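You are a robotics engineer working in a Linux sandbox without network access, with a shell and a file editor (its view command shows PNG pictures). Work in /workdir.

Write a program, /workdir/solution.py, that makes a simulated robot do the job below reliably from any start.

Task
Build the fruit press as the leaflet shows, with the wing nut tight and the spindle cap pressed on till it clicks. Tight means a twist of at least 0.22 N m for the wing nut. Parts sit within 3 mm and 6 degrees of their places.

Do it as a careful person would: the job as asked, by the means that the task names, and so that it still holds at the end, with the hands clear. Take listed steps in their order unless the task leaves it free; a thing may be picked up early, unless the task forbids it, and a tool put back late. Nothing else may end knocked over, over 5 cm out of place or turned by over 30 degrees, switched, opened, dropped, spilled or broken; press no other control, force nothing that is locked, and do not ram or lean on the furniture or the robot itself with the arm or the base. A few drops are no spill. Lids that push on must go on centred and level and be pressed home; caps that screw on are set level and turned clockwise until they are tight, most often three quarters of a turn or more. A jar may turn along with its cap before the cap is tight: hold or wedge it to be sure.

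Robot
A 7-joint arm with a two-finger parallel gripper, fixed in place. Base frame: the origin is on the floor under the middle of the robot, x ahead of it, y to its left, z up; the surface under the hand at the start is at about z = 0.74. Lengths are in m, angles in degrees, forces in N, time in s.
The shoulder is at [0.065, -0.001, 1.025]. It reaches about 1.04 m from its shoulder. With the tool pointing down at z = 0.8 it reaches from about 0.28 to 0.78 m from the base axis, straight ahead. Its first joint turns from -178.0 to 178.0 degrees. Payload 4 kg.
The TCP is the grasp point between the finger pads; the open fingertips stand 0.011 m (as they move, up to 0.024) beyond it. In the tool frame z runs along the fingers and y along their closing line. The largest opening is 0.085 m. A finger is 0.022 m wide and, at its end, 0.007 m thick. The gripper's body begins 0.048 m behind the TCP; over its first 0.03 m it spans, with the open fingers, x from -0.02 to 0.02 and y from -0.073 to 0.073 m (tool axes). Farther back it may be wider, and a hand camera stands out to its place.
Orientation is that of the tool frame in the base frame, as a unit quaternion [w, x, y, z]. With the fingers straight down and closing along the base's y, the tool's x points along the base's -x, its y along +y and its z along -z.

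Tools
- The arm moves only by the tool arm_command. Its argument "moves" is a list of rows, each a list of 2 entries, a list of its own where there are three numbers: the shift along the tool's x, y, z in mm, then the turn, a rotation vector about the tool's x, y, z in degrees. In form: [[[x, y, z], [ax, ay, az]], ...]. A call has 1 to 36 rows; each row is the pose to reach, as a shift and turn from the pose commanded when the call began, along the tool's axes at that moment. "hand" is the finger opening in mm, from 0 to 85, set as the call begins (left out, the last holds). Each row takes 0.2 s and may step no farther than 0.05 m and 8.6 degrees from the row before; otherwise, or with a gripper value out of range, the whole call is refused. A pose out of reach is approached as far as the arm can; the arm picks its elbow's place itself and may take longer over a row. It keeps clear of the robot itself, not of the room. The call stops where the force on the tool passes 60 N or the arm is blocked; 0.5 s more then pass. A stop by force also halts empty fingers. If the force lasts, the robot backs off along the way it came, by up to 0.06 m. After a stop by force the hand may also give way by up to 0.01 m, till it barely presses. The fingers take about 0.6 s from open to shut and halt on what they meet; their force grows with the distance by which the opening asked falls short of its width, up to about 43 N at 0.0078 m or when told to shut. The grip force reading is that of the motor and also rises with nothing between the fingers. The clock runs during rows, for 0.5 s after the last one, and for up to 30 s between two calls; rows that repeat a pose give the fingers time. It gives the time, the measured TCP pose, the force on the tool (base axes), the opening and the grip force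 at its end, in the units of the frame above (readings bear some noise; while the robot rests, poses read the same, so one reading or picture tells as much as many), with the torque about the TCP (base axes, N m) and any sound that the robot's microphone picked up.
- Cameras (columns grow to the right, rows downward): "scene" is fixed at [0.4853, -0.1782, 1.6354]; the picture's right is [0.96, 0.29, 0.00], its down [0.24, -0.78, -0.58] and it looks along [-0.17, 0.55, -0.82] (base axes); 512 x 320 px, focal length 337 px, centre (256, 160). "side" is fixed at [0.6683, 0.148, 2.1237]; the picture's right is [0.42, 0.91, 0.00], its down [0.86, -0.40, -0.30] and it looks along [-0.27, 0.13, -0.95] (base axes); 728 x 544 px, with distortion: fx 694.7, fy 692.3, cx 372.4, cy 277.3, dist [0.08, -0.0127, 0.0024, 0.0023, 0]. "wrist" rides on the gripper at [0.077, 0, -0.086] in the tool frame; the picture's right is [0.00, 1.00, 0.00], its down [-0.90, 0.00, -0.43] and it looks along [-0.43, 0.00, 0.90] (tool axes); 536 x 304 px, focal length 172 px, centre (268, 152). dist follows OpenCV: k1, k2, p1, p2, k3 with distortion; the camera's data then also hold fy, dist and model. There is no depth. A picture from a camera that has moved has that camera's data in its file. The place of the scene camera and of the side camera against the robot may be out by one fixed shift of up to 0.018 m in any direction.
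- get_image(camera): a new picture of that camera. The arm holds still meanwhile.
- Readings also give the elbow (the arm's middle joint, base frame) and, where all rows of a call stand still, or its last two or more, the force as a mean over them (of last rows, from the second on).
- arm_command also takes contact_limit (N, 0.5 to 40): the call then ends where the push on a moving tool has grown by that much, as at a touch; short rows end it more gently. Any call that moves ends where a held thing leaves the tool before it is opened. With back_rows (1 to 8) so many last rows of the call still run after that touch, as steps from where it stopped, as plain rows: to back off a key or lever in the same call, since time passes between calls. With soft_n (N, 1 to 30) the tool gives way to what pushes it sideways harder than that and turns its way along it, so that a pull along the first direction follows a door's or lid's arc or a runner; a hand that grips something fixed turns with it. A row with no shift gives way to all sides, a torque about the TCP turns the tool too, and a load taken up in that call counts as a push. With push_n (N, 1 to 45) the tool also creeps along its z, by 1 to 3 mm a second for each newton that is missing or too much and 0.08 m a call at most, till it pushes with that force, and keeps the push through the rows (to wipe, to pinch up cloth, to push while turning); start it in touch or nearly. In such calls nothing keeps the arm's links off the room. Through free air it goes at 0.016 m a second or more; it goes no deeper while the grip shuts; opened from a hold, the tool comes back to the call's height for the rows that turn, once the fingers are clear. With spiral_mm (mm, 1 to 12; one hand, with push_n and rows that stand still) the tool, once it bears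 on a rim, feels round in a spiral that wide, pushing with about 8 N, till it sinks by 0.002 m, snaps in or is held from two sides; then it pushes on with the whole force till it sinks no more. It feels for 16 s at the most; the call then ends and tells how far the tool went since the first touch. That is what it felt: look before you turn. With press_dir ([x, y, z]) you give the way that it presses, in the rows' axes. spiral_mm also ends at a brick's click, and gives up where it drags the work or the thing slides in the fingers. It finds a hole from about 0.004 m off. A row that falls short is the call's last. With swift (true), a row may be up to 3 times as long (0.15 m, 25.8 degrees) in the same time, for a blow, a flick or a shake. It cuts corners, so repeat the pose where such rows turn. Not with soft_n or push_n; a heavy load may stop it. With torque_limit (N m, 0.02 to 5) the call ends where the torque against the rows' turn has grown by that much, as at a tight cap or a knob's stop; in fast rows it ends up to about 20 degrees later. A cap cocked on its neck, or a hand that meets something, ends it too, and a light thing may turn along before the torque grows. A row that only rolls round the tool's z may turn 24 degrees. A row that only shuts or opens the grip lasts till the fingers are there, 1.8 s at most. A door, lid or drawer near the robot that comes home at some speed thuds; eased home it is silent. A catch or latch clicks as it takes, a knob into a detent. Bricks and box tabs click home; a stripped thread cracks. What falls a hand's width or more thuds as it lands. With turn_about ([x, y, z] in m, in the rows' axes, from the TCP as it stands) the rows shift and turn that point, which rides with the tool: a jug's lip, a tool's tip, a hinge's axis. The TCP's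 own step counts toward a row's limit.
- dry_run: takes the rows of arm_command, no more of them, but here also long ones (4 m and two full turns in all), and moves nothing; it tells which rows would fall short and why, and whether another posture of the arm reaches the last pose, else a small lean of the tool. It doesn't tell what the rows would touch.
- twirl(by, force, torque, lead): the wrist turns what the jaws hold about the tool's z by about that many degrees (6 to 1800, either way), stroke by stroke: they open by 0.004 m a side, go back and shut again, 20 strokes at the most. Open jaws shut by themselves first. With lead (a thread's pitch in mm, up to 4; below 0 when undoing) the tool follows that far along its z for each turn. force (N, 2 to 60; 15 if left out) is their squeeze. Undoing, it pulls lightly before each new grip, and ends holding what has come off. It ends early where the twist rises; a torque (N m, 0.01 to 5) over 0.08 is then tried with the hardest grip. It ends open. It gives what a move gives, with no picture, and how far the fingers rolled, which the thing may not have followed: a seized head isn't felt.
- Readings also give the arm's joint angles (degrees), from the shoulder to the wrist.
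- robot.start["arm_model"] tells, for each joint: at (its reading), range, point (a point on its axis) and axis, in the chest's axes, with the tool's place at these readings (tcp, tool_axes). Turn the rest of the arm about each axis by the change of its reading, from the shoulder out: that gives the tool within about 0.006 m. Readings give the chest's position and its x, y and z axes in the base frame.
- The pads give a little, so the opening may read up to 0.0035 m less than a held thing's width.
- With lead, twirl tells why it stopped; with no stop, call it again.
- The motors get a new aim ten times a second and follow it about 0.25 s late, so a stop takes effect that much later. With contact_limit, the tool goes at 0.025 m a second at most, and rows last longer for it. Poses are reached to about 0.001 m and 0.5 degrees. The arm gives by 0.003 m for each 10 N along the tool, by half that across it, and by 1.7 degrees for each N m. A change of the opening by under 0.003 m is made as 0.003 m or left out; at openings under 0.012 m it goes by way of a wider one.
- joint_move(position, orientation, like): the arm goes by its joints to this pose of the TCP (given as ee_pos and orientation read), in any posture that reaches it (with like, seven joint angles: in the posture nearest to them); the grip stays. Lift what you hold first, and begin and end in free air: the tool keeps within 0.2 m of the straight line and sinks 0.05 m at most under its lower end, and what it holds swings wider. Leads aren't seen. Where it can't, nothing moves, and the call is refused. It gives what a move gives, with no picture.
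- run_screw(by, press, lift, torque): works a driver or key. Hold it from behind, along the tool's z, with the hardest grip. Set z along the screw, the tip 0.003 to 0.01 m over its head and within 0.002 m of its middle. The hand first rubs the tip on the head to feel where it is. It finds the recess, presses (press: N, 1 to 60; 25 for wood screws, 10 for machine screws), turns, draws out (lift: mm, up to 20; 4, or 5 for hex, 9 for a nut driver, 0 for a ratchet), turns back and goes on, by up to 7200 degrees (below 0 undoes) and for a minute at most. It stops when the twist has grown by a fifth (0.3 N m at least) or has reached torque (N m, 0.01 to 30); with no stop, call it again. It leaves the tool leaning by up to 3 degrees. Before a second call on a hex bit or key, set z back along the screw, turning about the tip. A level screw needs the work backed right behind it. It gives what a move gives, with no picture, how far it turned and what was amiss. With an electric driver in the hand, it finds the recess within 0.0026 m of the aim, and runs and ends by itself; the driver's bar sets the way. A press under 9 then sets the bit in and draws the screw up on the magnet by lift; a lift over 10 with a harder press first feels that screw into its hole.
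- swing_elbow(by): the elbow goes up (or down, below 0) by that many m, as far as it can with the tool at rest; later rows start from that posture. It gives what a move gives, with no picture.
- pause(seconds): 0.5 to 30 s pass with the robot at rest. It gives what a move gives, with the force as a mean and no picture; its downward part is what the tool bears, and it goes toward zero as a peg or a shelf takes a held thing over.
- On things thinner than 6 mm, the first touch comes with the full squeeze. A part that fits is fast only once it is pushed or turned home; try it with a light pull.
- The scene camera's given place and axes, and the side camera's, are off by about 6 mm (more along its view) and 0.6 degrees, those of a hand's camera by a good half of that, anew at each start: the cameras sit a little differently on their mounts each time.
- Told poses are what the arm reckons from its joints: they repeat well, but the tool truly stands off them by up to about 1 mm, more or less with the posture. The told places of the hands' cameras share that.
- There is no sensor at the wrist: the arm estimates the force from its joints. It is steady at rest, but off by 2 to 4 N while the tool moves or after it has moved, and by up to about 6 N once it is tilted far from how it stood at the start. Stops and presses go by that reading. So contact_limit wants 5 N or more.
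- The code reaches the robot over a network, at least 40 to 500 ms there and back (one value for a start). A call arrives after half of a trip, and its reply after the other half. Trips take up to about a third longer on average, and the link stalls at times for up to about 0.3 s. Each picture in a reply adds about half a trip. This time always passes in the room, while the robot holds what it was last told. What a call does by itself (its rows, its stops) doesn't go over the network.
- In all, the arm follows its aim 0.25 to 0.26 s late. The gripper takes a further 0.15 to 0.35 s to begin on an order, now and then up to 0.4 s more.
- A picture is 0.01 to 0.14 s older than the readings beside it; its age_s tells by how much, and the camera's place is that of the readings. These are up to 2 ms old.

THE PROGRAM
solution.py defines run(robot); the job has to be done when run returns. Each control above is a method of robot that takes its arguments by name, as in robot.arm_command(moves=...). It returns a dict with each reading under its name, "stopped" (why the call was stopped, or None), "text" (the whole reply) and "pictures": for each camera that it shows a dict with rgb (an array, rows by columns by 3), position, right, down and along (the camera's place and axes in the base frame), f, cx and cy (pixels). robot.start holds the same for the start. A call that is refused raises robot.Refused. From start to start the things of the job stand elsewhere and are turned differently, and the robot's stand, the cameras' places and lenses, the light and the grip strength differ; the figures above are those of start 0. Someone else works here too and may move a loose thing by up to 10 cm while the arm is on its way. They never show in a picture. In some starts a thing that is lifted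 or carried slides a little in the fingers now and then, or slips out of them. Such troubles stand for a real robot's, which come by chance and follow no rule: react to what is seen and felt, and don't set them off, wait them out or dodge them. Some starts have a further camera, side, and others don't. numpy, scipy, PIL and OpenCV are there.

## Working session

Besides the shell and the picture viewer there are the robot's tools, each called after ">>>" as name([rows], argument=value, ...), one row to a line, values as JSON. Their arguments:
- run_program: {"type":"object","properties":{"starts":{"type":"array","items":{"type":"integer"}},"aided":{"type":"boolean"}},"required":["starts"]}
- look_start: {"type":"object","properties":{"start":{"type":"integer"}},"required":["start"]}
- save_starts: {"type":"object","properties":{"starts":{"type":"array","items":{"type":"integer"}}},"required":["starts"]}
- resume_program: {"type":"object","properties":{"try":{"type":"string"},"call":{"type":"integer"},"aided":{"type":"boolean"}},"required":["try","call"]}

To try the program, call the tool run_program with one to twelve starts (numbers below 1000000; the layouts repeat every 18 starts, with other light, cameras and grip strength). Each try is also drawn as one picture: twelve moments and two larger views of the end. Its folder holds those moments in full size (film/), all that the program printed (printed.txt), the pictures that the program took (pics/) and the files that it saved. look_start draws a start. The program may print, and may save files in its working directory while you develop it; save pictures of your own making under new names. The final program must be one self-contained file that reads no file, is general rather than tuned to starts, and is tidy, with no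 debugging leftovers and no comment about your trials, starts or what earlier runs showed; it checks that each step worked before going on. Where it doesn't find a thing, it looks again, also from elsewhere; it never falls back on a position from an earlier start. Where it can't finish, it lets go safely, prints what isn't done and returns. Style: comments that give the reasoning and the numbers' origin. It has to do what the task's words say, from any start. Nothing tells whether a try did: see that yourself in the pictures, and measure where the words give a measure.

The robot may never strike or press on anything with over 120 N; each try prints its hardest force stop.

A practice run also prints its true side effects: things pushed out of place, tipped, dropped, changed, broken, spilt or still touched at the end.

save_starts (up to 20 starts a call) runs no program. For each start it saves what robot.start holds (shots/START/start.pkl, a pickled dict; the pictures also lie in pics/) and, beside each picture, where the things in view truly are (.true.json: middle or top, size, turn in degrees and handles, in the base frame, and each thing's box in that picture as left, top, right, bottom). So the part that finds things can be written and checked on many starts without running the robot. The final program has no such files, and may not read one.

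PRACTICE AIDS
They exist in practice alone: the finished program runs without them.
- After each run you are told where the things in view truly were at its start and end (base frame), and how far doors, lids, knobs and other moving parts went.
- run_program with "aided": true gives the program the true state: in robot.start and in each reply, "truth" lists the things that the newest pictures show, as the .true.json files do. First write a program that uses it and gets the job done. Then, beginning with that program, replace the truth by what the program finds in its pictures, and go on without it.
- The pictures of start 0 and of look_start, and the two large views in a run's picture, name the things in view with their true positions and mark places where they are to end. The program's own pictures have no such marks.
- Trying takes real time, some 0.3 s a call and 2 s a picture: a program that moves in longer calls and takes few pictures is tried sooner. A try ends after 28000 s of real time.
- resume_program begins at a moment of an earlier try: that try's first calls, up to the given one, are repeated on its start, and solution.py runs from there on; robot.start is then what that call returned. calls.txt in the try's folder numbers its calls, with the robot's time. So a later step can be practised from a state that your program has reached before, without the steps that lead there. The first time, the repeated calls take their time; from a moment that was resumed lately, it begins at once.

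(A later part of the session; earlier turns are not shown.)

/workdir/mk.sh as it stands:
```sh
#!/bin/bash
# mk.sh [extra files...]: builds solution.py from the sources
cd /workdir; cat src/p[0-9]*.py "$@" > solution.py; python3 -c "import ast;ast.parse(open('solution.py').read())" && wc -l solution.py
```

```bash
cd /workdir; cat src/p7*; cat dev/hook.py
```

```text
# ------------------------------------------------------------------------------------- the work

TOUCH = 9          # N; well over the 2 to 4 N by which the force reading wanders
THREAD = 0.00175   # the spindle's pitch
TIGHT = 0.4        # N m; 0.22 is asked, and the reading may be out by 0.1


class Builder:
    def __init__(self, robot):
        self.arm = Arm(robot)
        self.bench = Bench(self.arm)
        self.planner = Planner(self.bench)
        self.jobs = []       # the parts whose turn has come, with their seats
        self.unwanted = []   # parts that have to come out of the press, last first
        self.fastened = set()

    def descend(self, T, rise):
        """Comes down to T from rise above it.  Tells whether a touch ended that early."""
        path = [self.arm.in_reach(backed(T, z)) for z in ticks(rise, 0, 0.005)]
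        return self.arm.send(straight(self.arm.aim, path[0], 0.005) + path[1:], contact_limit=TOUCH)

    def ascend(self, rise):
        self.arm.slide((backed(self.arm.aim, rise) - self.arm.aim)[:3, 3])

    def check(self, thing, views):
        """Makes sure that a thing, and what it is on, are about where they were."""
        if thing.on:
            self.check(thing.on, views)
        if not self.bench.follow(thing, views):
            thing.lost = True
            raise Missed(f"the {thing.name} is not where it should be")

    # Taking

    def take(self, part, plan):
        """Looks at a part once more from close by, and grips it."""
        arm, hold, was = self.arm, plan.hold, part.pose
        goal = part.pose @ plan.same @ hold.tool
        rise = part.skin()[:, 2].max() + 0.02 - carry(goal, hand_skin(hold.opening)[0])[:, 2].min()
        self.bench.move(backed(goal, rise), hold.opening)
        self.check(part, [arm.look()])
        arm.rest()
        if apart(part.pose, was) > 0.008 or norm(turn_between(part.pose, was)) > 20:
            raise Missed(f"the {part.name} has moved")
        goal = part.pose @ plan.same @ hold.tool
        blocked = self.descend(goal, rise) and apart(arm.pose, goal) > 0.002
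        if blocked or not arm.grip(hold.width):
            self.planner.failed.append(goal)
            part.lost = part.on is None   # a loose part may have been shoved
            arm.set_fingers(hold.opening)
            self.ascend(rise)
            raise Missed(f"the {part.name} could not be gripped")
        # The pads centre and square the part between them; along them it stays as it was.
        off = np.r_[(inv(arm.pose) @ goal)[:3, 3], turn_between(arm.pose, goal)] * (1, 0, 1, 0, 1, 0)
        part.put(arm.pose @ nudge(off) @ inv(hold.tool), on=arm)

    def lift(self, part, socketed):
        """Draws a part out of its socket, or else out from under things and off the bench."""
        if socketed:
            return self.arm.slide(0.024 * part.pose[:3, 2] * np.sign(part.pose[2, 2]))
        offset = self.planner.way_out(part)
        if offset.any():
            self.arm.slide(offset + 0.003 * Z, contact_limit=TOUCH)
        self.arm.slide(0.024 * Z)

    def drag(self, part, T, offset):
        """Presses the shut fingertips on a part and draws it along the bench."""
        arm = self.arm
        self.bench.move(raised(T, 0.04))
        arm.set_fingers(0)
        self.descend(raised(T, -0.006), 0.046)
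        arm.slide(offset - 0.001 * Z, contact_limit=2 * TOUCH)
        self.ascend(0.04)
        part.put(shift(*offset) @ part.pose)
        part.lost = True

    def follow_held(self, view):
        """Sees how the part lies in the fingers.  One picture cannot tell depth well, so only
        what the part can do is allowed for: sink between the pads, and swing on them."""
        part = self.bench.held
        pads = shift(*carry(view.tool, (0, 0, fingertip(view.gap) - 0.007)))
        closing, up = view.tool[:3, 1], upward(view.tool)
        pads[:3, :3] = np.c_[np.cross(closing, up), closing, up]
        tries = variants(part.pose, pads, 0, 0, ticks(-0.012, 0.004, 0.001), 0, ticks(-12, 12, 0.75), 0)
        T, share = refit([view], part.shape, part.pose, tries, (0.0004, 0.0004, 0.001, 0.3, 1.5, 0.3), pivot=pads)
        part.put(T, on=self.arm)
        return share

    # Putting

    def lower(self, part, place):
        """Lowers the held part into or over what takes it, till it rests on its seat."""
        arm, rise, tries = self.arm, place.guided + 0.01, 0
        aims = [np.zeros(3)] * 2 + [0.001 * toward(a) for a in (0, 180, 90, 270)]

        def short():
            return (part.pose - place.pose @ place.tipped)[2, 3]

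        self.bench.move(raised(place.pose @ place.tipped @ inv(part.local), rise))
        for _ in range(16):
            view = arm.look()
            arm.rest()
            self.follow_held(view)
            if place.host:
                self.check(place.host, [view])
            home = place.pose @ place.tipped @ shift(*aims[tries % 6])
            goal = home @ inv(part.local)
            hover = arm.in_reach(raised(goal, rise))
            if norm(turn_between(arm.aim, hover)) > 1.5 or apart(arm.aim, hover) > 0.006:
                arm.line(hover)
                continue
            # Each turn of the hand brings a new error of its own, so a small one is left as it is.
            goal = about(home[:3, 3], spin(hover[:3, :3] @ turn_between(hover, arm.aim))) @ goal
            self.descend(raised(goal, -0.003), rise - 0.001)
            if tries and place.host and PARTS[part.name].entry == SPINDLE_TOP and abs(short() - place.guided) < 0.004:
                # It stands on the spindle's end again, so the hand feels round for the bore.
                arm.send([arm.aim] * 2, push_n=8, spiral_mm=3, press_dir=(-arm.aim[2, :3]).tolist())
                arm.rest()
            if 0.004 < short() < place.guided - 0.003:   # it has entered, but rubs
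                arm.slide(-(short() + 0.003) * Z, 0.005, contact_limit=1.5 * TOUCH)
            if short() < (0.004 if place.host else 0.008):
                return
            self.ascend(rise - short())
            tries += 1
        raise Missed(f"the {part.name} does not go home")

    def let_go(self, part, place):
        self.arm.set_fingers(self.arm.gap + place.release)
        part.put(place.pose, on=place.host)
        self.ascend(place.guided + 0.02)

    def screw_down(self, nut):
        """Turns the nut down the thread in half turns, till the twist shows that it is tight."""
        arm, turned, width, top = self.arm, 0.0, self.arm.gap, self.arm.pose[2, 3]
        x, y, collar_top = carry(self.bench.stand.pose, PARTS["nut"].low * Z)
        # The last turn is made slowly, since a stop by torque comes late.
        free = 360 * (nut.pose[2, 3] - collar_top) / THREAD - 300

        def upright(turn):
            # Fingertips that brushed the collar would turn it, and the block with it.
            height = max(top - 0.001 - THREAD * turned / 360, collar_top + fingertip(width) + 0.0045)
            return hand_at((x, y, height), heading_and_lean(arm.pose)[0] - turn)

        def turn(angle, step, **limits):
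            start, before = arm.aim, heading_and_lean(arm.pose)[0]
            stopped = arm.send([start @ spin(Z, a) @ shift(z=THREAD * max(a, 0) / 360) for a in ticks(0, angle, step)[1:]], **limits)
            return stopped, (before - heading_and_lean(arm.pose)[0] + 90) % 360 - 90

        def regrip():
            arm.set_fingers(0.07)   # wide enough to pass the wings
            back = upright(-180)
            turn(-180, 23)
            arm.rest()   # only now has the arm sprung back from where the nut drew it
            arm.line(back)
            if not arm.grip(width):
                nut.lost = True
                raise Missed("the wing nut could not be gripped again")

        arm.line(upright(0))
        for _ in range(40):
            if arm.roll < -20:
                regrip()
            stopped, angle = turn(min(180, arm.roll + ROLL), 20 if turned < free else 8, torque_limit=0.3)
            turned += angle
            for _ in range(8 if stopped else 0):
                if abs(arm.torque[2]) > TIGHT:
                    return
                arm.send([arm.aim @ spin(Z, 4)] * 3)
        raise Stuck("the wing nut does not get tight")

    def press_on(self):
        """Presses the cap down in small steps till it clicks, which takes about 13 N."""
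        arm = self.arm
        for _ in range(10):
            if "snap" in arm.heard or arm.force[2] > 32:
                break
            arm.send([raised(arm.aim, -0.0015)] * 2)
        arm.line(raised(arm.pose, 0.001))
        # Without a click, a light pull tells whether it is fast.
        if "snap" not in arm.heard and not arm.slide(0.006 * Z, 0.001, contact_limit=6):
            raise Missed("the cap does not click on")

    def carry_out(self, part, plan):
        """Brings a part to the planned place.  In the press, it is fastened and looked at."""
        arm, stand, place, source = self.arm, self.bench.stand, plan.place, part.on
        self.take(part, plan)
        arm.heard = ""
        self.fastened.discard(part)
        if not (part.name == "nut" and source is stand):   # it may be on the thread already
            self.lift(part, source is not None)
            self.lower(part, place)
        if place.host is not stand:
            return self.let_go(part, place)
        if PARTS[part.name].driven:
            part.put(part.pose, on=stand)   # the hand must not try to lift it any more
            if part.name == "nut":
                self.screw_down(part)
            else:
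                self.press_on()
            self.fastened.add(part)
            place = place._replace(seat=raised(place.seat, -PARTS[part.name].driven))
        self.let_go(part, place)
        if part.name != "stave":
            self.bench.move(hand_at(carry(stand.pose, (SPINDLE_TOP + 0.04) * Z), heading_and_lean(arm.pose)[0]), 0.085)
        self.check(part, [arm.look()])

    def put_aside(self, part):
        place = self.planner.aside(part)
        self.lower(part, place)
        self.let_go(part, place)

    # Deciding what is next

    def is_seated(self, part, seat):
        """Well inside the 3 mm and 6 degrees allowed.  A stave that leans more would stop the hoop."""
        if part.lost or part.on is not self.bench.stand or PARTS[part.name].driven and part not in self.fastened:
            return False
        askew = abs(wrap(bearing(part.local[:3, 0]), 180)) if part.name == "block" else 0
        return apart(part.local, seat) < 0.0025 and tilt_of(part.local) < 2.3 and askew < 3

    def is_out(self, part):
        return not part.lost and part is not self.bench.held and norm((part.middle - self.bench.stand.middle)[:2]) > 0.11

    def undone(self):
        return [job for job in self.jobs if not self.is_seated(*job)]

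    def cover(self, part):
        """What to take off the press next to get at a part: its topmost part, or the nearest stave."""
        fitted = [other for other, _ in self.jobs if other.on is self.bench.stand and not other.lost]
        if fitted and fitted[-1].name == "stave":
            return min(fitted[1:], key=lambda stave: norm(stave.middle - part.middle))
        return fitted[-1] if fitted else None

    def advance(self, part, seat):
        """Carries a part toward its seat.  If it lies where it is hard to grip, room is made first."""
        stand, plan = self.bench.stand, self.planner.choose(part, seat)
        local = carry(inv(stand.pose), part.skin())
        if part.on is stand:
            buried = part.name != "stave" and self.cover(part) is not part
        else:
            inside = norm(local.mean(0)[:2]) < SLOT_CIRCLE and SLOT_FLOOR < local[:, 2].mean() < BASKET_TOP
            buried = inside and (plan.taking > 1.5 * AWKWARD or self.bench.has_plate() and local[:, 2].max() < BASKET_TOP)
        if buried:
            raise Buried(f"the hand cannot get at the {part.name}")
        if plan.taking > AWKWARD and part.on is None:
            cost, T, offset = self.planner.dragging(part)
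            if cost < min(plan.taking, 2 * AWKWARD):
                return self.drag(part, T, offset)
        if not plan.hold:
            part.lost = True   # it may have been seen wrongly
            raise Missed(f"the hand cannot get at the {part.name}")
        self.carry_out(part, plan)

    def uncover(self, part):
        cover = self.cover(part)
        if cover is None or cover.name in ("disc", "hoop", "nut", "cap"):
            raise Stuck(f"the {part.name} is out of the hand's reach")
        self.unwanted += [part, cover]
        if cover.name == "plate":   # it brings up what lies on it
            part.put(part.pose, on=cover)
            part.lost = True

    def catch_up(self):
        """Does whatever is next, as things stand, till all parts whose turn has come are seen in their seats."""
        arm, bench = self.arm, self.bench
        while self.undone():
            self.unwanted = [part for part in self.unwanted if not self.is_out(part)]
            part, seat = (self.unwanted[-1], None) if self.unwanted else self.undone()[0]
            part.attempts += 1
            if part.attempts > 30 or len(part.finds) > 9:
                raise Stuck(f"the {part.name} does not get into its place")
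            try:
                if bench.lost_hosts():
                    bench.find_host(bench.lost_hosts()[0])
                elif bench.held:
                    part = bench.held
                    self.put_aside(part)
                elif part.lost:
                    bench.find_part(part)
                else:
                    self.advance(part, seat)
            except Buried:
                self.uncover(part)
            except Missed as why:
                if isinstance(why, Slipped):
                    part.put(part.pose)
                    part.lost = True
                if not bench.held:
                    arm.set_fingers(arm.gap + 0.006)

    def build(self):
        bench = self.bench
        bench.survey()
        for name, kind in PARTS.items():
            if name == "stave":
                self.jobs += zip(self.planner.share_out(bench.named(name)), SLOTS)
            else:
                self.jobs.append((bench.named(name)[0], shift(z=kind.low)))
            self.catch_up()
            if name == "stave":   # a later one may have nudged an earlier one
                views = bench.look_round(carry(bench.stand.pose, SPINDLE_TOP * Z), 0.035, 0, BENCH)
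                for thing in [bench.stand] + bench.named(name):
                    thing.lost = not bench.follow(thing, views)
                self.catch_up()

    def leave(self):
        """Puts down what is still held, and takes the hand clear."""
        arm, part = self.arm, self.bench.held
        if part:
            try:
                self.put_aside(part)
            except Stuck:
                arm.holding = 0.0
                arm.slide(-0.3 * Z, contact_limit=TOUCH)
        arm.set_fingers(arm.gap + 0.012)
        arm.slide(0.08 * Z)


def run(robot):
    builder = Builder(robot)
    try:
        builder.build()
        print("The fruit press is built.")
    except Stuck as trouble:
        done = {part.name for part, _ in builder.jobs} - {part.name for part, _ in builder.undone()}
        print(f"Stopped, as {trouble}.  Not fitted:", ", ".join(name for name in PARTS if name not in done))
    builder.leave()


# ---- practice logging (not part of the final program)
import pickle as _pickle, time as _time, traceback as _tb
np.set_printoptions(suppress=True, linewidth=220, precision=4)
_S = {"n": 0, "t": 0.0, "truth": None, "rec": [], "depth": 0}
def say(*a):
    with open("log.txt", "a") as f: print("%3d %5.1f" % (_S["n"], _S["t"]), *a, file=f)
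def _mm(v): return np.round(1000 * np.asarray(v), 1).tolist()
def _d(A, B): return _mm((inv(A) @ B)[:3, 3]), np.round(turn_between(A, B), 1).tolist()
class _Robot:
    def __init__(s, r): s.r, s.start, s.Refused = r, r.start, r.Refused
    def __getattr__(s, name):
        def call(**kw):
            out = getattr(s.r, name)(**kw); _S["n"] += 1; _S["t"] = out.get("t", _S["t"]); _S["reply"] = out
            if name == "get_image": _S["truth"] = out.get("truth")
            return out
        return call
def _true(name, near):
    t = _S["truth"]
    if not t: return None
    t = t["things"] if isinstance(t, dict) else t
    t = [x for x in t if x["name"].split()[-1] == name]
    if not t: return None
    x = min(t, key=lambda x: norm(np.array(x["centre"]) - near))
    return x["centre"], x["yaw"], x["tilt"], x["foot_top_z"]
def _wrap(cls, name, after):
    if not hasattr(cls, name): return
    old = getattr(cls, name)
    def new(self, *a, **k):
        before = after(self, None, *a, first=True, **k)
        out = old(self, *a, **k)
        after(self, out, *a, first=False, before=before, **k)
        return out
    setattr(cls, name, new)
_read = Arm.read
def _read2(self, reply):
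    _read(self, reply); self.reply = reply
Arm.read = _read2
_send = Arm.send
def _send2(self, poses, opening=None, **limits):
    try: return _send(self, poses, opening, **limits)
    finally:
        r = self.reply; extra = [l[:60] for l in r["text"].split("\n") if l.split(":")[0] not in ("t","ee_pos","orientation","ft_force","ft_torque","finger_gap","grasp_force","joint angles","elbow","chest position","chest axes","joints allow a turn about the tool's z of","mean force")]
        st, b, ro = self.posture(self.pose)
        say("   send", len(poses), opening, limits or "", r["ee_pos"], "err", _mm((self.pose - poses[-1])[:3, 3]), round(norm(turn_between(self.pose, poses[-1])), 1), "F", r["ft_force"], "Tz", r["ft_torque"][2], "gap", r["finger_gap"],
            "d%.3f j6 %.0f/%.0f j7 %.0f/%.0f j3 %.0f" % (st, b, r["joint angles"][5], ro, self.roll, r["joint angles"][2]), extra or "")
Arm.send = _send2
_look = Arm.look
def _look2(self):
    v = _look(self); v.n = _S["n"]; b = _S.get("bench")
    _S["rec"].append(dict(n=v.n, tool=v.tool, gap=v.gap, mount=self.mount, truth=_S["truth"],
        things=[(t.name, t.pose, b.things.index(t.on) if t.on in b.things else None, t is b.held) for t in b.things]))
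    _pickle.dump(_S["rec"], open("rec.pkl", "wb"))
    return v
Arm.look = _look2
_fit = fit
def fit(views, shape, T, *a, **k):
    P, share = _fit(views, shape, T, *a, **k); _S["share"] = round(float(share), 2); return P, share
_settle = settle
def settle(*a, **k):
    P, score = _settle(*a, **k); _S["share"] = (_S["share"], round(float(score), 2)); return P, score
def _centre(thing, T): return carry(T, (0, 0, max(s.high[2] for s in thing.shape) / 2))
def _follow(self, out, thing, view, *a, first, before=None, **k):
    if first: return thing.pose
    say(" follow", thing.name, out, "share", _S["share"], _d(before, thing.pose), np.round(_centre(thing, thing.pose), 4), _true(thing.name, _centre(thing, thing.pose)) or "")
_wrap(Bench, "follow", _follow)
def _held(self, out, view, *a, first, before=None, **k):
    p = self.bench.held
    if first: return p.local
    c = _centre(p, view.tool @ p.local)
    say(" held", p.name, round(out, 2), _d(before, p.local), np.round(c, 4), round(tilt_of(view.tool @ p.local), 1), _true(p.name, c) or "")
_wrap(Builder, "follow_held", _held)
def _pitch(hold): return np.degrees(np.arctan2(-hold.tool[2, 0], -hold.tool[2, 2]))
def _choose(self, out, part, *a, first, before=None, **k):
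    if first: return _time.process_time()
    if not out.hold: return say("PLAN", part.name, "none")
    T = part.pose @ out.same @ out.hold.tool
    say("PLAN", part.name, "cost %.1f/%.1f pitch %.0f w %.0f slant %.0f" % (out.cost, out.taking, _pitch(out.hold), 1000 * out.hold.width, 180 - tilt_of(T)), np.round(part.middle, 3),
        "->", out.place.host.name if out.place.host else "bench", np.round(out.place.pose[:3, 3], 3), "tilt %.0f" % tilt_of(out.place.pose @ out.place.tipped), "%.1fs" % (_time.process_time() - before))
_wrap(Planner, "choose", _choose)
def _again(self, out, thing, *a, first, before=None, **k):
    say("FIND", thing.name, "..." if first else "FOUND", np.round(thing.middle, 4), round(tilt_of(thing.pose)), "" if first else (thing.on.name if thing.on else None, _true(thing.name, thing.middle)))
_wrap(Bench, "find_part", _again)
_wrap(Bench, "find_host", _again)
def _guesses(self, out, part, views, near, reach, *a, first, before=None, **k):
    if first: return _time.process_time()
    say(" guesses", reach, [v.n for v in views], np.round(near, 3), [(round(float(s), 2), np.round(carry(T, middle_of(part.name)), 3).tolist(), round(tilt_of(T)), h.name if h else None) for s, T, h in out[:2]], "%.0fs" % (_time.process_time() - before))
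_wrap(Bench, "guesses", _guesses)
_init = Stuck.__init__
def _init2(self, *a):
    say("TROUBLE", type(self).__name__, *a); _init(self, *a)
Stuck.__init__ = _init2
def _lower(self, out, part, place, first, before=None):
    if not first: say(" lowered", part.name, "short %.1f" % (1000 * (part.pose - place.pose @ place.tipped)[2, 3]))
_wrap(Builder, "lower", _lower)
def _out(self, out, part, first, before=None):
    if not first and out.any(): say("WAYOUT", out)
_wrap(Planner, "way_out", _out)
def _seated(self, out, part, *a, first, before=None, **k):
    if not first and part.on is self.bench.stand and _S.get(id(part)) is not part.local:
        _S[id(part)] = part.local; say("SEATED" if out else "UNSEATED", part.name, _d(a[0], part.local))
_wrap(Builder, "is_seated", _seated)
def _dragging(self, out, part, first, before=None):
    if first: return _time.process_time()
    say("DRAGPLAN", part.name, round(out[0], 1), "" if out[1] is None else (round(180 - tilt_of(out[1])), out[1][:3, 3], out[2]), "%.1fs" % (_time.process_time() - before))
_wrap(Planner, "dragging", _dragging)
_wrap(Builder, "drag", lambda self, out, part, *a, first, before=None: first and say("DRAG", part.name))
_wrap(Builder, "uncover", lambda self, out, part, *a, first, before=None: first and say("UNCOVER", part.name))
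def _survey(self, out, first, before=None):
    if first: _S["bench"] = self
    else: say("SURVEY", np.round(self.arm.mount * [1e3, 1e3, 1e3, 1, 1, 1], 2), [(t.name, np.round(t.pose[:2, 3], 3).tolist()) for t in self.things if t.name != "stave"])
_wrap(Bench, "survey", _survey)
_run = run
def run(robot):
    try: _run(_Robot(robot)); print("t %.0f" % _S["t"])
    except Exception: say(_tb.format_exc()); print(_tb.format_exc()[-600:])
    say("END")
```

```bash
cd /workdir; cp -r src dev/src_028; ./mk.sh dev/hook.py; cat dev/sh.sh; ls runs | tail -5
```

```text
2109 solution.py
#!/bin/bash
# sh.sh run [pattern] [from] [to]: very compact log
awk -v a=${3:-0} -v b=${4:-99999} '$1>=a && $1<=b' /workdir/runs/$1/log.txt | grep -E "${2:-DROP|PLAN|TROUBLE|FOUND|WAYOUT|UNSEATED|RESULT|DRAG|UNCOVER|Error|File}" | grep -v "Slipped dropped" | sed -E "s/^ *([0-9]+) +[0-9.]+/\1/; s/ d0\.[0-9]+ j6.*j3 -?[0-9]+//; s/\{'contact_limit': ([0-9.]+)\}/CL\1/; s/, / /g; s/None/-/g; s/\b0\././g; s/ +/ /g; s/array//g; s/FIND //; s/(guesses[^(]*\([^)]*\)).*/\1/" | cut -c1-${W:-150}
026_start109
026_start110
026_start111
027_start102
028_start102
```

>>> run_program(starts=[112,113,114,115,116,117,118,119,120,121,122,123])

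```text
start 112: the program ran to its end; ended at 687 s after 343 calls; force stops 0; side effects: none; picture: runs/029_start112/film.png
truly, at the start (base frame, m): press stand middle [0.476, 0.464, 0.847], turned 131.0 degrees; drain disc middle [0.394, 0.648, 0.752], turned -62.0 degrees; pressing plate middle [0.721, 0.284, 0.782], turned -121.0 degrees; basket hoop middle [0.136, 0.785, 0.748], turned -34.0 degrees; pressing block middle [0.58, 0.14, 0.75], turned -24.0 degrees; thrust collar middle [0.32, 0.559, 0.745], turned 9.0 degrees; oak stave middle [0.23, 0.658, 0.793], turned -46.0 degrees; oak stave middle [0.571, 0.314, 0.793], turned -43.0 degrees; oak stave middle [0.136, 0.566, 0.793], turned -46.0 degrees; oak stave middle [0.482, 0.217, 0.793], turned -43.0 degrees; oak stave middle [0.601, 0.346, 0.793], turned -43.0 degrees; oak stave middle [0.167, 0.597, 0.793], turned -46.0 degrees; oak stave middle [0.512, 0.249, 0.793], turned -43.0 degrees; oak stave middle [0.073, 0.504, 0.793], turned -46.0 degrees; oak stave middle [0.199, 0.627, 0.793], turned -46.0 degrees; oak stave middle [0.542, 0.281, 0.793], turned -43.0 degrees
truly, at the end (base frame, m): press stand middle [0.476, 0.464, 0.847], turned 131.0 degrees; drain disc middle [0.467, 0.455, 0.794], turned -95.0 degrees; pressing plate middle [0.466, 0.455, 0.848], turned -117.0 degrees; basket hoop middle [0.466, 0.456, 0.872], turned -82.0 degrees; pressing block middle [0.467, 0.455, 0.901], turned -49.0 degrees; thrust collar middle [0.467, 0.455, 0.916], turned -38.0 degrees; oak stave middle [0.485, 0.51, 0.829], turned -19.0 degrees; oak stave middle [0.51, 0.493, 0.829], turned -49.0 degrees; oak stave middle [0.411, 0.474, 0.829], turned -109.0 degrees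; oak stave middle [0.478, 0.399, 0.829], turned 12.0 degrees; oak stave middle [0.523, 0.466, 0.829], turned -79.0 degrees; oak stave middle [0.428, 0.499, 0.829], turned -139.0 degrees; oak stave middle [0.505, 0.412, 0.829], turned -140.0 degrees; oak stave middle [0.423, 0.417, 0.829], turned -47.0 degrees; oak stave middle [0.455, 0.512, 0.829], turned 11.0 degrees; oak stave middle [0.521, 0.437, 0.829], turned -108.0 degrees
The fruit press is built.
t 687

start 113: the program ran to its end; ended at 710 s after 354 calls; force stops 0; side effects: none; picture: runs/029_start113/film.png
truly, at the start (base frame, m): press stand middle [0.488, 0.532, 0.847], turned -129.0 degrees; drain disc middle [0.343, 0.409, 0.752], turned -19.0 degrees; pressing plate middle [0.807, 0.279, 0.782], turned -156.0 degrees; basket hoop middle [0.247, 0.84, 0.748], turned -118.0 degrees; pressing block middle [0.658, 0.126, 0.75], turned -110.0 degrees; thrust collar middle [0.105, 0.545, 0.745], turned -8.0 degrees; oak stave middle [0.363, 0.689, 0.793], turned -45.0 degrees; oak stave middle [0.672, 0.36, 0.793], turned -40.0 degrees; oak stave middle [0.269, 0.596, 0.793], turned -45.0 degrees; oak stave middle [0.587, 0.259, 0.793], turned -40.0 degrees; oak stave middle [0.701, 0.394, 0.793], turned -40.0 degrees; oak stave middle [0.3, 0.627, 0.793], turned -45.0 degrees; oak stave middle [0.616, 0.293, 0.793], turned -40.0 degrees; oak stave middle [0.206, 0.534, 0.793], turned -45.0 degrees; oak stave middle [0.331, 0.658, 0.793], turned -45.0 degrees; oak stave middle [0.644, 0.326, 0.793], turned -40.0 degrees
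truly, at the end (base frame, m): press stand middle [0.488, 0.532, 0.847], turned -129.0 degrees; drain disc middle [0.497, 0.525, 0.794], turned -30.0 degrees; pressing plate middle [0.498, 0.524, 0.848], turned -150.0 degrees; basket hoop middle [0.497, 0.524, 0.872], turned -158.0 degrees; pressing block middle [0.498, 0.524, 0.901], turned 51.0 degrees; thrust collar middle [0.498, 0.525, 0.916], turned -49.0 degrees; oak stave middle [0.534, 0.569, 0.829], turned -39.0 degrees; oak stave middle [0.555, 0.515, 0.829], turned -99.0 degrees; oak stave middle [0.506, 0.581, 0.829], turned 171.0 degrees; oak stave middle [0.489, 0.467, 0.829], turned -8.0 degrees; oak stave middle [0.552, 0.545, 0.829], turned -69.0 degrees; oak stave middle [0.452, 0.56, 0.829], turned 52.0 degrees; oak stave middle [0.519, 0.47, 0.829], turned 21.0 degrees; oak stave middle [0.444, 0.503, 0.829], turned -69.0 degrees; oak stave middle [0.476, 0.578, 0.829], turned 21.0 degrees; oak stave middle [0.543, 0.488, 0.829], turned -129.0 degrees
The fruit press is built.
t 710

start 114: the program ran to its end; ended at 701 s after 343 calls; force stops 0; side effects: none; picture: runs/029_start114/film.png
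truly, at the start (base frame, m): press stand middle [0.329, 0.561, 0.847], turned -122.0 degrees; drain disc middle [0.147, 0.473, 0.752], turned -73.0 degrees; pressing plate middle [0.717, 0.301, 0.782], turned 105.0 degrees; basket hoop middle [0.053, 0.759, 0.748], turned 79.0 degrees; pressing block middle [0.49, 0.421, 0.75], turned -123.0 degrees; thrust collar middle [0.361, 0.21, 0.745], turned -136.0 degrees; oak stave middle [0.216, 0.702, 0.793], turned -43.0 degrees; oak stave middle [0.582, 0.344, 0.793], turned -57.0 degrees; oak stave middle [0.126, 0.605, 0.793], turned -43.0 degrees; oak stave middle [0.471, 0.272, 0.793], turned -57.0 degrees; oak stave middle [0.619, 0.368, 0.793], turned -57.0 degrees; oak stave middle [0.156, 0.637, 0.793], turned -43.0 degrees; oak stave middle [0.508, 0.296, 0.793], turned -57.0 degrees; oak stave middle [0.067, 0.54, 0.793], turned -43.0 degrees; oak stave middle [0.186, 0.669, 0.793], turned -43.0 degrees; oak stave middle [0.545, 0.32, 0.793], turned -57.0 degrees
truly, at the end (base frame, m): press stand middle [0.329, 0.561, 0.847], turned -122.0 degrees; drain disc middle [0.34, 0.554, 0.794], turned -60.0 degrees; pressing plate middle [0.34, 0.554, 0.848], turned 125.0 degrees; basket hoop middle [0.34, 0.555, 0.872], turned 45.0 degrees; pressing block middle [0.341, 0.555, 0.901], turned -122.0 degrees; thrust collar middle [0.34, 0.555, 0.916], turned -99.0 degrees; oak stave middle [0.371, 0.604, 0.829], turned 147.0 degrees; oak stave middle [0.398, 0.552, 0.829], turned -92.0 degrees; oak stave middle [0.291, 0.586, 0.829], turned -123.0 degrees; oak stave middle [0.337, 0.497, 0.829], turned -2.0 degrees; oak stave middle [0.391, 0.581, 0.829], turned -62.0 degrees; oak stave middle [0.313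, 0.606, 0.829], turned 28.0 degrees; oak stave middle [0.367, 0.503, 0.829], turned -152.0 degrees; oak stave middle [0.288, 0.527, 0.829], turned -62.0 degrees; oak stave middle [0.343, 0.613, 0.829], turned -2.0 degrees; oak stave middle [0.389, 0.524, 0.829], turned -122.0 degrees
The fruit press is built.
t 701

start 115: the program ran to its end; ended at 764 s after 347 calls; force stops 0; side effects: none; picture: runs/029_start115/film.png
truly, at the start (base frame, m): press stand middle [0.428, 0.474, 0.847], turned -44.0 degrees; drain disc middle [0.194, 0.414, 0.752], turned -41.0 degrees; pressing plate middle [0.652, 0.116, 0.782], turned 3.0 degrees; basket hoop middle [0.104, 0.764, 0.748], turned -158.0 degrees; pressing block middle [0.73, 0.309, 0.75], turned 172.0 degrees; thrust collar middle [0.31, 0.341, 0.745], turned 88.0 degrees; oak stave middle [0.335, 0.745, 0.793], turned -28.0 degrees; oak stave middle [0.613, 0.367, 0.793], turned -34.0 degrees; oak stave middle [0.273, 0.628, 0.793], turned -28.0 degrees; oak stave middle [0.539, 0.258, 0.793], turned -34.0 degrees; oak stave middle [0.638, 0.404, 0.793], turned -34.0 degrees; oak stave middle [0.294, 0.667, 0.793], turned -28.0 degrees; oak stave middle [0.564, 0.295, 0.793], turned -34.0 degrees; oak stave middle [0.232, 0.551, 0.793], turned -28.0 degrees; oak stave middle [0.314, 0.706, 0.793], turned -28.0 degrees; oak stave middle [0.588, 0.331, 0.793], turned -34.0 degrees
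truly, at the end (base frame, m): press stand middle [0.428, 0.474, 0.847], turned -44.0 degrees; drain disc middle [0.437, 0.484, 0.794], turned -41.0 degrees; pressing plate middle [0.438, 0.484, 0.848], turned 79.0 degrees; basket hoop middle [0.437, 0.484, 0.872], turned 158.0 degrees; pressing block middle [0.438, 0.483, 0.901], turned 136.0 degrees; thrust collar middle [0.438, 0.483, 0.916], turned 44.0 degrees; oak stave middle [0.395, 0.524, 0.829], turned -135.0 degrees; oak stave middle [0.477, 0.526, 0.829], turned -44.0 degrees; oak stave middle [0.451, 0.54, 0.829], turned -14.0 degrees; oak stave middle [0.453, 0.428, 0.829], turned 16.0 degrees; oak stave middle [0.493, 0.499, 0.829], turned 107.0 degrees; oak stave middle [0.397, 0.442, 0.829], turned -45.0 degrees; oak stave middle [0.479, 0.443, 0.829], turned -135.0 degrees; oak stave middle [0.381, 0.468, 0.829], turned -74.0 degrees; oak stave middle [0.421, 0.539, 0.829], turned -164.0 degrees; oak stave middle [0.493, 0.47, 0.829], turned -104.0 degrees
The fruit press is built.
t 764

start 116: the program ran to its end; ended at 852 s after 401 calls; force stops 0; side effects: none; picture: runs/029_start116/film.png
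truly, at the start (base frame, m): press stand middle [0.378, 0.498, 0.847], turned -50.0 degrees; drain disc middle [0.155, 0.439, 0.752], turned -39.0 degrees; pressing plate middle [0.511, 0.043, 0.782], turned 143.0 degrees; basket hoop middle [-0.015, 0.733, 0.748], turned -12.0 degrees; pressing block middle [0.308, 0.31, 0.75], turned -12.0 degrees; thrust collar middle [0.2, 0.537, 0.745], turned 38.0 degrees; oak stave middle [0.207, 0.697, 0.793], turned -38.0 degrees; oak stave middle [0.655, 0.303, 0.793], turned -56.0 degrees; oak stave middle [0.125, 0.593, 0.793], turned -38.0 degrees; oak stave middle [0.546, 0.228, 0.793], turned -56.0 degrees; oak stave middle [0.692, 0.328, 0.793], turned -56.0 degrees; oak stave middle [0.152, 0.628, 0.793], turned -38.0 degrees; oak stave middle [0.583, 0.253, 0.793], turned -56.0 degrees; oak stave middle [0.07, 0.524, 0.793], turned -38.0 degrees; oak stave middle [0.179, 0.663, 0.793], turned -38.0 degrees; oak stave middle [0.619, 0.278, 0.793], turned -56.0 degrees
truly, at the end (base frame, m): press stand middle [0.378, 0.498, 0.847], turned -50.0 degrees; drain disc middle [0.387, 0.506, 0.794], turned -30.0 degrees; pressing plate middle [0.388, 0.505, 0.848], turned -147.0 degrees; basket hoop middle [0.388, 0.506, 0.872], turned -47.0 degrees; pressing block middle [0.388, 0.505, 0.901], turned -50.0 degrees; thrust collar middle [0.388, 0.506, 0.916], turned 18.0 degrees; oak stave middle [0.378, 0.563, 0.829], turned -170.0 degrees; oak stave middle [0.432, 0.544, 0.829], turned -50.0 degrees; oak stave middle [0.333, 0.526, 0.829], turned -110.0 degrees; oak stave middle [0.425, 0.462, 0.829], turned 40.0 degrees; oak stave middle [0.368, 0.452, 0.829], turned -20.0 degrees; oak stave middle [0.35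, 0.551, 0.829], turned 40.0 degrees; oak stave middle [0.442, 0.486, 0.829], turned -110.0 degrees; oak stave middle [0.344, 0.469, 0.829], turned -50.0 degrees; oak stave middle [0.408, 0.561, 0.829], turned -19.0 degrees; oak stave middle [0.445, 0.516, 0.829], turned -79.0 degrees
The fruit press is built.
t 852

start 117: the program ran to its end; ended at 671 s after 327 calls; force stops 0; side effects: none; picture: runs/029_start117/film.png
truly, at the start (base frame, m): press stand middle [0.45, 0.441, 0.847], turned -38.0 degrees; drain disc middle [0.144, 0.413, 0.752], turned -47.0 degrees; pressing plate middle [0.617, 0.074, 0.782], turned 69.0 degrees; basket hoop middle [0.038, 0.655, 0.748], turned 37.0 degrees; pressing block middle [0.483, 0.265, 0.75], turned 44.0 degrees; thrust collar middle [0.327, 0.605, 0.745], turned -33.0 degrees; oak stave middle [0.292, 0.708, 0.793], turned -38.0 degrees; oak stave middle [0.592, 0.259, 0.793], turned -48.0 degrees; oak stave middle [0.211, 0.603, 0.793], turned -38.0 degrees; oak stave middle [0.494, 0.171, 0.793], turned -48.0 degrees; oak stave middle [0.625, 0.289, 0.793], turned -48.0 degrees; oak stave middle [0.238, 0.638, 0.793], turned -38.0 degrees; oak stave middle [0.527, 0.2, 0.793], turned -48.0 degrees; oak stave middle [0.157, 0.533, 0.793], turned -38.0 degrees; oak stave middle [0.265, 0.673, 0.793], turned -38.0 degrees; oak stave middle [0.559, 0.23, 0.793], turned -48.0 degrees
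truly, at the end (base frame, m): press stand middle [0.45, 0.441, 0.847], turned -38.0 degrees; drain disc middle [0.458, 0.451, 0.794], turned -129.0 degrees; pressing plate middle [0.458, 0.451, 0.848], turned 136.0 degrees; basket hoop middle [0.457, 0.452, 0.872], turned -17.0 degrees; pressing block middle [0.457, 0.452, 0.901], turned 143.0 degrees; thrust collar middle [0.458, 0.453, 0.916], turned -41.0 degrees; oak stave middle [0.437, 0.505, 0.829], turned -158.0 degrees; oak stave middle [0.516, 0.444, 0.829], turned -99.0 degrees; oak stave middle [0.466, 0.509, 0.829], turned -8.0 degrees; oak stave middle [0.451, 0.394, 0.829], turned -9.0 degrees; oak stave middle [0.512, 0.474, 0.829], turned -68.0 degrees; oak stave middle [0.494, 0.497, 0.829], turned -38.0 degrees; oak stave middle [0.48, 0.398, 0.829], turned 22.0 degrees; oak stave middle [0.401, 0.459, 0.829], turned -98.0 degrees; oak stave middle [0.404, 0.43, 0.829], turned -67.0 degrees; oak stave middle [0.504, 0.416, 0.829], turned -127.0 degrees
The fruit press is built.
t 671

start 118: the program ran to its end; ended at 734 s after 374 calls; force stops 0; side effects: none; picture: runs/029_start118/film.png
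truly, at the start (base frame, m): press stand middle [0.424, 0.436, 0.847], turned -50.0 degrees; drain disc middle [0.2, 0.372, 0.752], turned -39.0 degrees; pressing plate middle [0.654, 0.054, 0.782], turned -43.0 degrees; basket hoop middle [0.067, 0.655, 0.748], turned -88.0 degrees; pressing block middle [0.731, 0.301, 0.75], turned 9.0 degrees; thrust collar middle [0.374, 0.144, 0.745], turned 33.0 degrees; oak stave middle [0.33, 0.66, 0.793], turned -46.0 degrees; oak stave middle [0.538, 0.318, 0.793], turned -43.0 degrees; oak stave middle [0.235, 0.568, 0.793], turned -46.0 degrees; oak stave middle [0.448, 0.222, 0.793], turned -43.0 degrees; oak stave middle [0.569, 0.35, 0.793], turned -43.0 degrees; oak stave middle [0.266, 0.599, 0.793], turned -46.0 degrees; oak stave middle [0.478, 0.254, 0.793], turned -43.0 degrees; oak stave middle [0.171, 0.507, 0.793], turned -46.0 degrees; oak stave middle [0.298, 0.629, 0.793], turned -46.0 degrees; oak stave middle [0.508, 0.286, 0.793], turned -43.0 degrees
truly, at the end (base frame, m): press stand middle [0.424, 0.436, 0.847], turned -50.0 degrees; drain disc middle [0.433, 0.444, 0.794], turned -14.0 degrees; pressing plate middle [0.434, 0.444, 0.848], turned 20.0 degrees; basket hoop middle [0.434, 0.443, 0.872], turned -139.0 degrees; pressing block middle [0.434, 0.444, 0.901], turned -50.0 degrees; thrust collar middle [0.435, 0.444, 0.916], turned 63.0 degrees; oak stave middle [0.424, 0.502, 0.829], turned -170.0 degrees; oak stave middle [0.488, 0.424, 0.829], turned -110.0 degrees; oak stave middle [0.397, 0.489, 0.829], turned 40.0 degrees; oak stave middle [0.414, 0.39, 0.829], turned -20.0 degrees; oak stave middle [0.491, 0.454, 0.829], turned -81.0 degrees; oak stave middle [0.478, 0.481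, 0.829], turned -50.0 degrees; oak stave middle [0.444, 0.387, 0.829], turned 10.0 degrees; oak stave middle [0.376, 0.435, 0.829], turned -80.0 degrees; oak stave middle [0.453, 0.499, 0.829], turned -19.0 degrees; oak stave middle [0.471, 0.4, 0.829], turned -141.0 degrees
The fruit press is built.
t 734

start 119: the program ran to its end; ended at 691 s after 339 calls; force stops 0; side effects: none; picture: runs/029_start119/film.png
truly, at the start (base frame, m): press stand middle [0.358, 0.601, 0.847], turned 55.0 degrees; drain disc middle [0.202, 0.447, 0.752], turned -38.0 degrees; pressing plate middle [0.73, 0.249, 0.782], turned -144.0 degrees; basket hoop middle [-0.041, 0.731, 0.748], turned -126.0 degrees; pressing block middle [0.431, 0.367, 0.75], turned -50.0 degrees; thrust collar middle [0.08, 0.477, 0.745], turned -149.0 degrees; oak stave middle [0.257, 0.784, 0.793], turned -38.0 degrees; oak stave middle [0.575, 0.372, 0.793], turned -42.0 degrees; oak stave middle [0.176, 0.68, 0.793], turned -38.0 degrees; oak stave middle [0.486, 0.275, 0.793], turned -42.0 degrees; oak stave middle [0.604, 0.405, 0.793], turned -42.0 degrees; oak stave middle [0.203, 0.715, 0.793], turned -38.0 degrees; oak stave middle [0.516, 0.307, 0.793], turned -42.0 degrees; oak stave middle [0.121, 0.611, 0.793], turned -38.0 degrees; oak stave middle [0.23, 0.749, 0.793], turned -38.0 degrees; oak stave middle [0.545, 0.34, 0.793], turned -42.0 degrees
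truly, at the end (base frame, m): press stand middle [0.357, 0.601, 0.847], turned 55.0 degrees; drain disc middle [0.347, 0.609, 0.794], turned -57.0 degrees; pressing plate middle [0.346, 0.608, 0.848], turned -103.0 degrees; basket hoop middle [0.346, 0.609, 0.872], turned -176.0 degrees; pressing block middle [0.347, 0.609, 0.901], turned -125.0 degrees; thrust collar middle [0.346, 0.609, 0.916], turned -168.0 degrees; oak stave middle [0.314, 0.56, 0.829], turned -36.0 degrees; oak stave middle [0.379, 0.656, 0.829], turned -35.0 degrees; oak stave middle [0.322, 0.66, 0.829], turned 25.0 degrees; oak stave middle [0.372, 0.556, 0.829], turned 26.0 degrees; oak stave middle [0.399, 0.633, 0.829], turned -65.0 degrees; oak stave middle [0.351, 0.666, 0.829], turned -5.0 degrees; oak stave middle [0.395, 0.575, 0.829], turned -124.0 degrees; oak stave middle [0.294, 0.583, 0.829], turned -64.0 degrees; oak stave middle [0.299, 0.641, 0.829], turned -125.0 degrees; oak stave middle [0.405, 0.603, 0.829], turned -95.0 degrees
The fruit press is built.
t 691

start 120: the program ran to its end; ended at 650 s after 316 calls; force stops 0; side effects: none; picture: runs/029_start120/film.png
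truly, at the start (base frame, m): press stand middle [0.326, 0.555, 0.847], turned 27.0 degrees; drain disc middle [0.146, 0.433, 0.752], turned -54.0 degrees; pressing plate middle [0.593, 0.205, 0.782], turned 137.0 degrees; basket hoop middle [0.056, 0.746, 0.748], turned -64.0 degrees; pressing block middle [0.58, 0.45, 0.75], turned -6.0 degrees; thrust collar middle [-0.002, 0.48, 0.745], turned -25.0 degrees; oak stave middle [0.202, 0.682, 0.793], turned -45.0 degrees; oak stave middle [0.49, 0.336, 0.793], turned -58.0 degrees; oak stave middle [0.108, 0.589, 0.793], turned -45.0 degrees; oak stave middle [0.378, 0.267, 0.793], turned -58.0 degrees; oak stave middle [0.528, 0.359, 0.793], turned -58.0 degrees; oak stave middle [0.139, 0.62, 0.793], turned -45.0 degrees; oak stave middle [0.416, 0.29, 0.793], turned -58.0 degrees; oak stave middle [0.046, 0.527, 0.793], turned -45.0 degrees; oak stave middle [0.17, 0.651, 0.793], turned -45.0 degrees; oak stave middle [0.453, 0.313, 0.793], turned -58.0 degrees
truly, at the end (base frame, m): press stand middle [0.326, 0.555, 0.847], turned 26.0 degrees; drain disc middle [0.321, 0.568, 0.794], turned -74.0 degrees; pressing plate middle [0.32, 0.567, 0.848], turned 163.0 degrees; basket hoop middle [0.322, 0.567, 0.872], turned -53.0 degrees; pressing block middle [0.32, 0.567, 0.901], turned 27.0 degrees; thrust collar middle [0.32, 0.567, 0.916], turned -59.0 degrees; oak stave middle [0.353, 0.616, 0.829], turned -34.0 degrees; oak stave middle [0.379, 0.563, 0.829], turned -93.0 degrees; oak stave middle [0.272, 0.599, 0.829], turned -123.0 degrees; oak stave middle [0.317, 0.509, 0.829], turned -4.0 degrees; oak stave middle [0.373, 0.593, 0.829], turned -64.0 degrees; oak stave middle [0.295, 0.619,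 0.829], turned 26.0 degrees; oak stave middle [0.347, 0.515, 0.829], turned -154.0 degrees; oak stave middle [0.269, 0.541, 0.829], turned -64.0 degrees; oak stave middle [0.324, 0.625, 0.829], turned -4.0 degrees; oak stave middle [0.369, 0.535, 0.829], turned -124.0 degrees
The fruit press is built.
t 650

start 121: the program ran to its end; ended at 747 s after 360 calls; force stops 0; side effects: none; picture: runs/029_start121/film.png
truly, at the start (base frame, m): press stand middle [0.453, 0.459, 0.847], turned -55.0 degrees; drain disc middle [0.261, 0.359, 0.752], turned -42.0 degrees; pressing plate middle [0.711, 0.109, 0.782], turned 129.0 degrees; basket hoop middle [0.131, 0.679, 0.748], turned -62.0 degrees; pressing block middle [0.556, 0.269, 0.75], turned -116.0 degrees; thrust collar middle [0.449, 0.249, 0.745], turned -121.0 degrees; oak stave middle [0.338, 0.583, 0.793], turned -49.0 degrees; oak stave middle [0.706, 0.281, 0.793], turned -43.0 degrees; oak stave middle [0.238, 0.497, 0.793], turned -49.0 degrees; oak stave middle [0.616, 0.184, 0.793], turned -43.0 degrees; oak stave middle [0.736, 0.313, 0.793], turned -43.0 degrees; oak stave middle [0.272, 0.526, 0.793], turned -49.0 degrees; oak stave middle [0.646, 0.216, 0.793], turned -43.0 degrees; oak stave middle [0.172, 0.439, 0.793], turned -49.0 degrees; oak stave middle [0.305, 0.555, 0.793], turned -49.0 degrees; oak stave middle [0.676, 0.248, 0.793], turned -43.0 degrees
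truly, at the end (base frame, m): press stand middle [0.453, 0.459, 0.847], turned -55.0 degrees; drain disc middle [0.464, 0.467, 0.794], turned -64.0 degrees; pressing plate middle [0.463, 0.467, 0.848], turned 164.0 degrees; basket hoop middle [0.462, 0.468, 0.872], turned -98.0 degrees; pressing block middle [0.463, 0.466, 0.901], turned -54.0 degrees; thrust collar middle [0.464, 0.466, 0.916], turned -100.0 degrees; oak stave middle [0.488, 0.519, 0.829], turned -24.0 degrees; oak stave middle [0.439, 0.414, 0.829], turned -25.0 degrees; oak stave middle [0.411, 0.491, 0.829], turned -114.0 degrees; oak stave middle [0.497, 0.42, 0.829], turned 35.0 degrees; oak stave middle [0.521, 0.472, 0.829], turned 95.0 degrees; oak stave middle [0.43, 0.514, 0.829], turned 35.0 degrees; oak stave middle [0.516, 0.442, 0.829], turned -114.0 degrees; oak stave middle [0.416, 0.433, 0.829], turned -55.0 degrees; oak stave middle [0.458, 0.524, 0.829], turned 6.0 degrees; oak stave middle [0.511, 0.5, 0.829], turned -54.0 degrees
The fruit press is built.
t 747

start 122: the program ran to its end; ended at 742 s after 354 calls; force stops 0; side effects: none; picture: runs/029_start122/film.png
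truly, at the start (base frame, m): press stand middle [0.399, 0.459, 0.847], turned -48.0 degrees; drain disc middle [0.223, 0.3, 0.752], turned 20.0 degrees; pressing plate middle [0.714, 0.247, 0.782], turned 172.0 degrees; basket hoop middle [0.05, 0.698, 0.748], turned -40.0 degrees; pressing block middle [0.553, 0.403, 0.75], turned 39.0 degrees; thrust collar middle [0.29, 0.55, 0.745], turned 103.0 degrees; oak stave middle [0.25, 0.619, 0.793], turned -50.0 degrees; oak stave middle [0.532, 0.27, 0.793], turned -47.0 degrees; oak stave middle [0.15, 0.534, 0.793], turned -50.0 degrees; oak stave middle [0.435, 0.181, 0.793], turned -47.0 degrees; oak stave middle [0.565, 0.3, 0.793], turned -47.0 degrees; oak stave middle [0.183, 0.562, 0.793], turned -50.0 degrees; oak stave middle [0.468, 0.211, 0.793], turned -47.0 degrees; oak stave middle [0.083, 0.477, 0.793], turned -50.0 degrees; oak stave middle [0.216, 0.591, 0.793], turned -50.0 degrees; oak stave middle [0.5, 0.241, 0.793], turned -47.0 degrees
truly, at the end (base frame, m): press stand middle [0.399, 0.459, 0.847], turned -48.0 degrees; pressing plate middle [0.409, 0.467, 0.848], turned 165.0 degrees; basket hoop middle [0.408, 0.469, 0.872], turned -73.0 degrees; pressing block middle [0.408, 0.468, 0.901], turned 131.0 degrees; thrust collar middle [0.408, 0.468, 0.916], turned 84.0 degrees; oak stave middle [0.427, 0.522, 0.829], turned -18.0 degrees; oak stave middle [0.452, 0.506, 0.829], turned -48.0 degrees; oak stave middle [0.353, 0.486, 0.829], turned -108.0 degrees; oak stave middle [0.42, 0.41, 0.829], turned 12.0 degrees; oak stave middle [0.465, 0.479, 0.829], turned -78.0 degrees; oak stave middle [0.37, 0.511, 0.829], turned -138.0 degrees; oak stave middle [0.447, 0.424, 0.829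], turned -139.0 degrees; oak stave middle [0.365, 0.429, 0.829], turned -48.0 degrees; oak stave middle [0.397, 0.524, 0.829], turned 13.0 degrees; oak stave middle [0.463, 0.449, 0.829], turned -109.0 degrees; oak stave middle [0.351, 0.456, 0.829], turned -78.0 degrees
The fruit press is built.
t 742

start 123: the program ran to its end; ended at 780 s after 357 calls; force stops 0; side effects: none; picture: runs/029_start123/film.png
truly, at the start (base frame, m): press stand middle [0.359, 0.451, 0.847], turned -46.0 degrees; drain disc middle [0.182, 0.362, 0.752], turned 55.0 degrees; pressing plate middle [0.761, 0.218, 0.782], turned -67.0 degrees; basket hoop middle [0.029, 0.69, 0.748], turned -60.0 degrees; pressing block middle [0.519, 0.384, 0.75], turned -143.0 degrees; thrust collar middle [0.321, 0.647, 0.745], turned -143.0 degrees; oak stave middle [0.227, 0.666, 0.793], turned -47.0 degrees; oak stave middle [0.518, 0.268, 0.793], turned -45.0 degrees; oak stave middle [0.131, 0.575, 0.793], turned -47.0 degrees; oak stave middle [0.425, 0.174, 0.793], turned -45.0 degrees; oak stave middle [0.549, 0.299, 0.793], turned -45.0 degrees; oak stave middle [0.163, 0.605, 0.793], turned -47.0 degrees; oak stave middle [0.456, 0.205, 0.793], turned -45.0 degrees; oak stave middle [0.066, 0.515, 0.793], turned -47.0 degrees; oak stave middle [0.195, 0.635, 0.793], turned -47.0 degrees; oak stave middle [0.487, 0.236, 0.793], turned -45.0 degrees
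truly, at the end (base frame, m): press stand middle [0.359, 0.451, 0.847], turned -46.0 degrees; drain disc middle [0.369, 0.46, 0.794], turned -6.0 degrees; pressing plate middle [0.369, 0.46, 0.848], turned -68.0 degrees; basket hoop middle [0.369, 0.461, 0.872], turned -91.0 degrees; pressing block middle [0.369, 0.461, 0.901], turned -46.0 degrees; thrust collar middle [0.368, 0.461, 0.916], turned -159.0 degrees; oak stave middle [0.41, 0.501, 0.829], turned -47.0 degrees; oak stave middle [0.425, 0.445, 0.829], turned -106.0 degrees; oak stave middle [0.328, 0.502, 0.829], turned -136.0 degrees; oak stave middle [0.353, 0.404, 0.829], turned -16.0 degrees; oak stave middle [0.425, 0.475, 0.829], turned -76.0 degrees; oak stave middle [0.355, 0.517, 0.829], turned 14.0 degrees; oak stave middle [0.383, 0.404, 0.829], turned 14.0 degrees; oak stave middle [0.312, 0.446, 0.829], turned -76.0 degrees; oak stave middle [0.385, 0.516, 0.829], turned -16.0 degrees; oak stave middle [0.409, 0.419, 0.829], turned -136.0 degrees
The fruit press is built.
t 780
```

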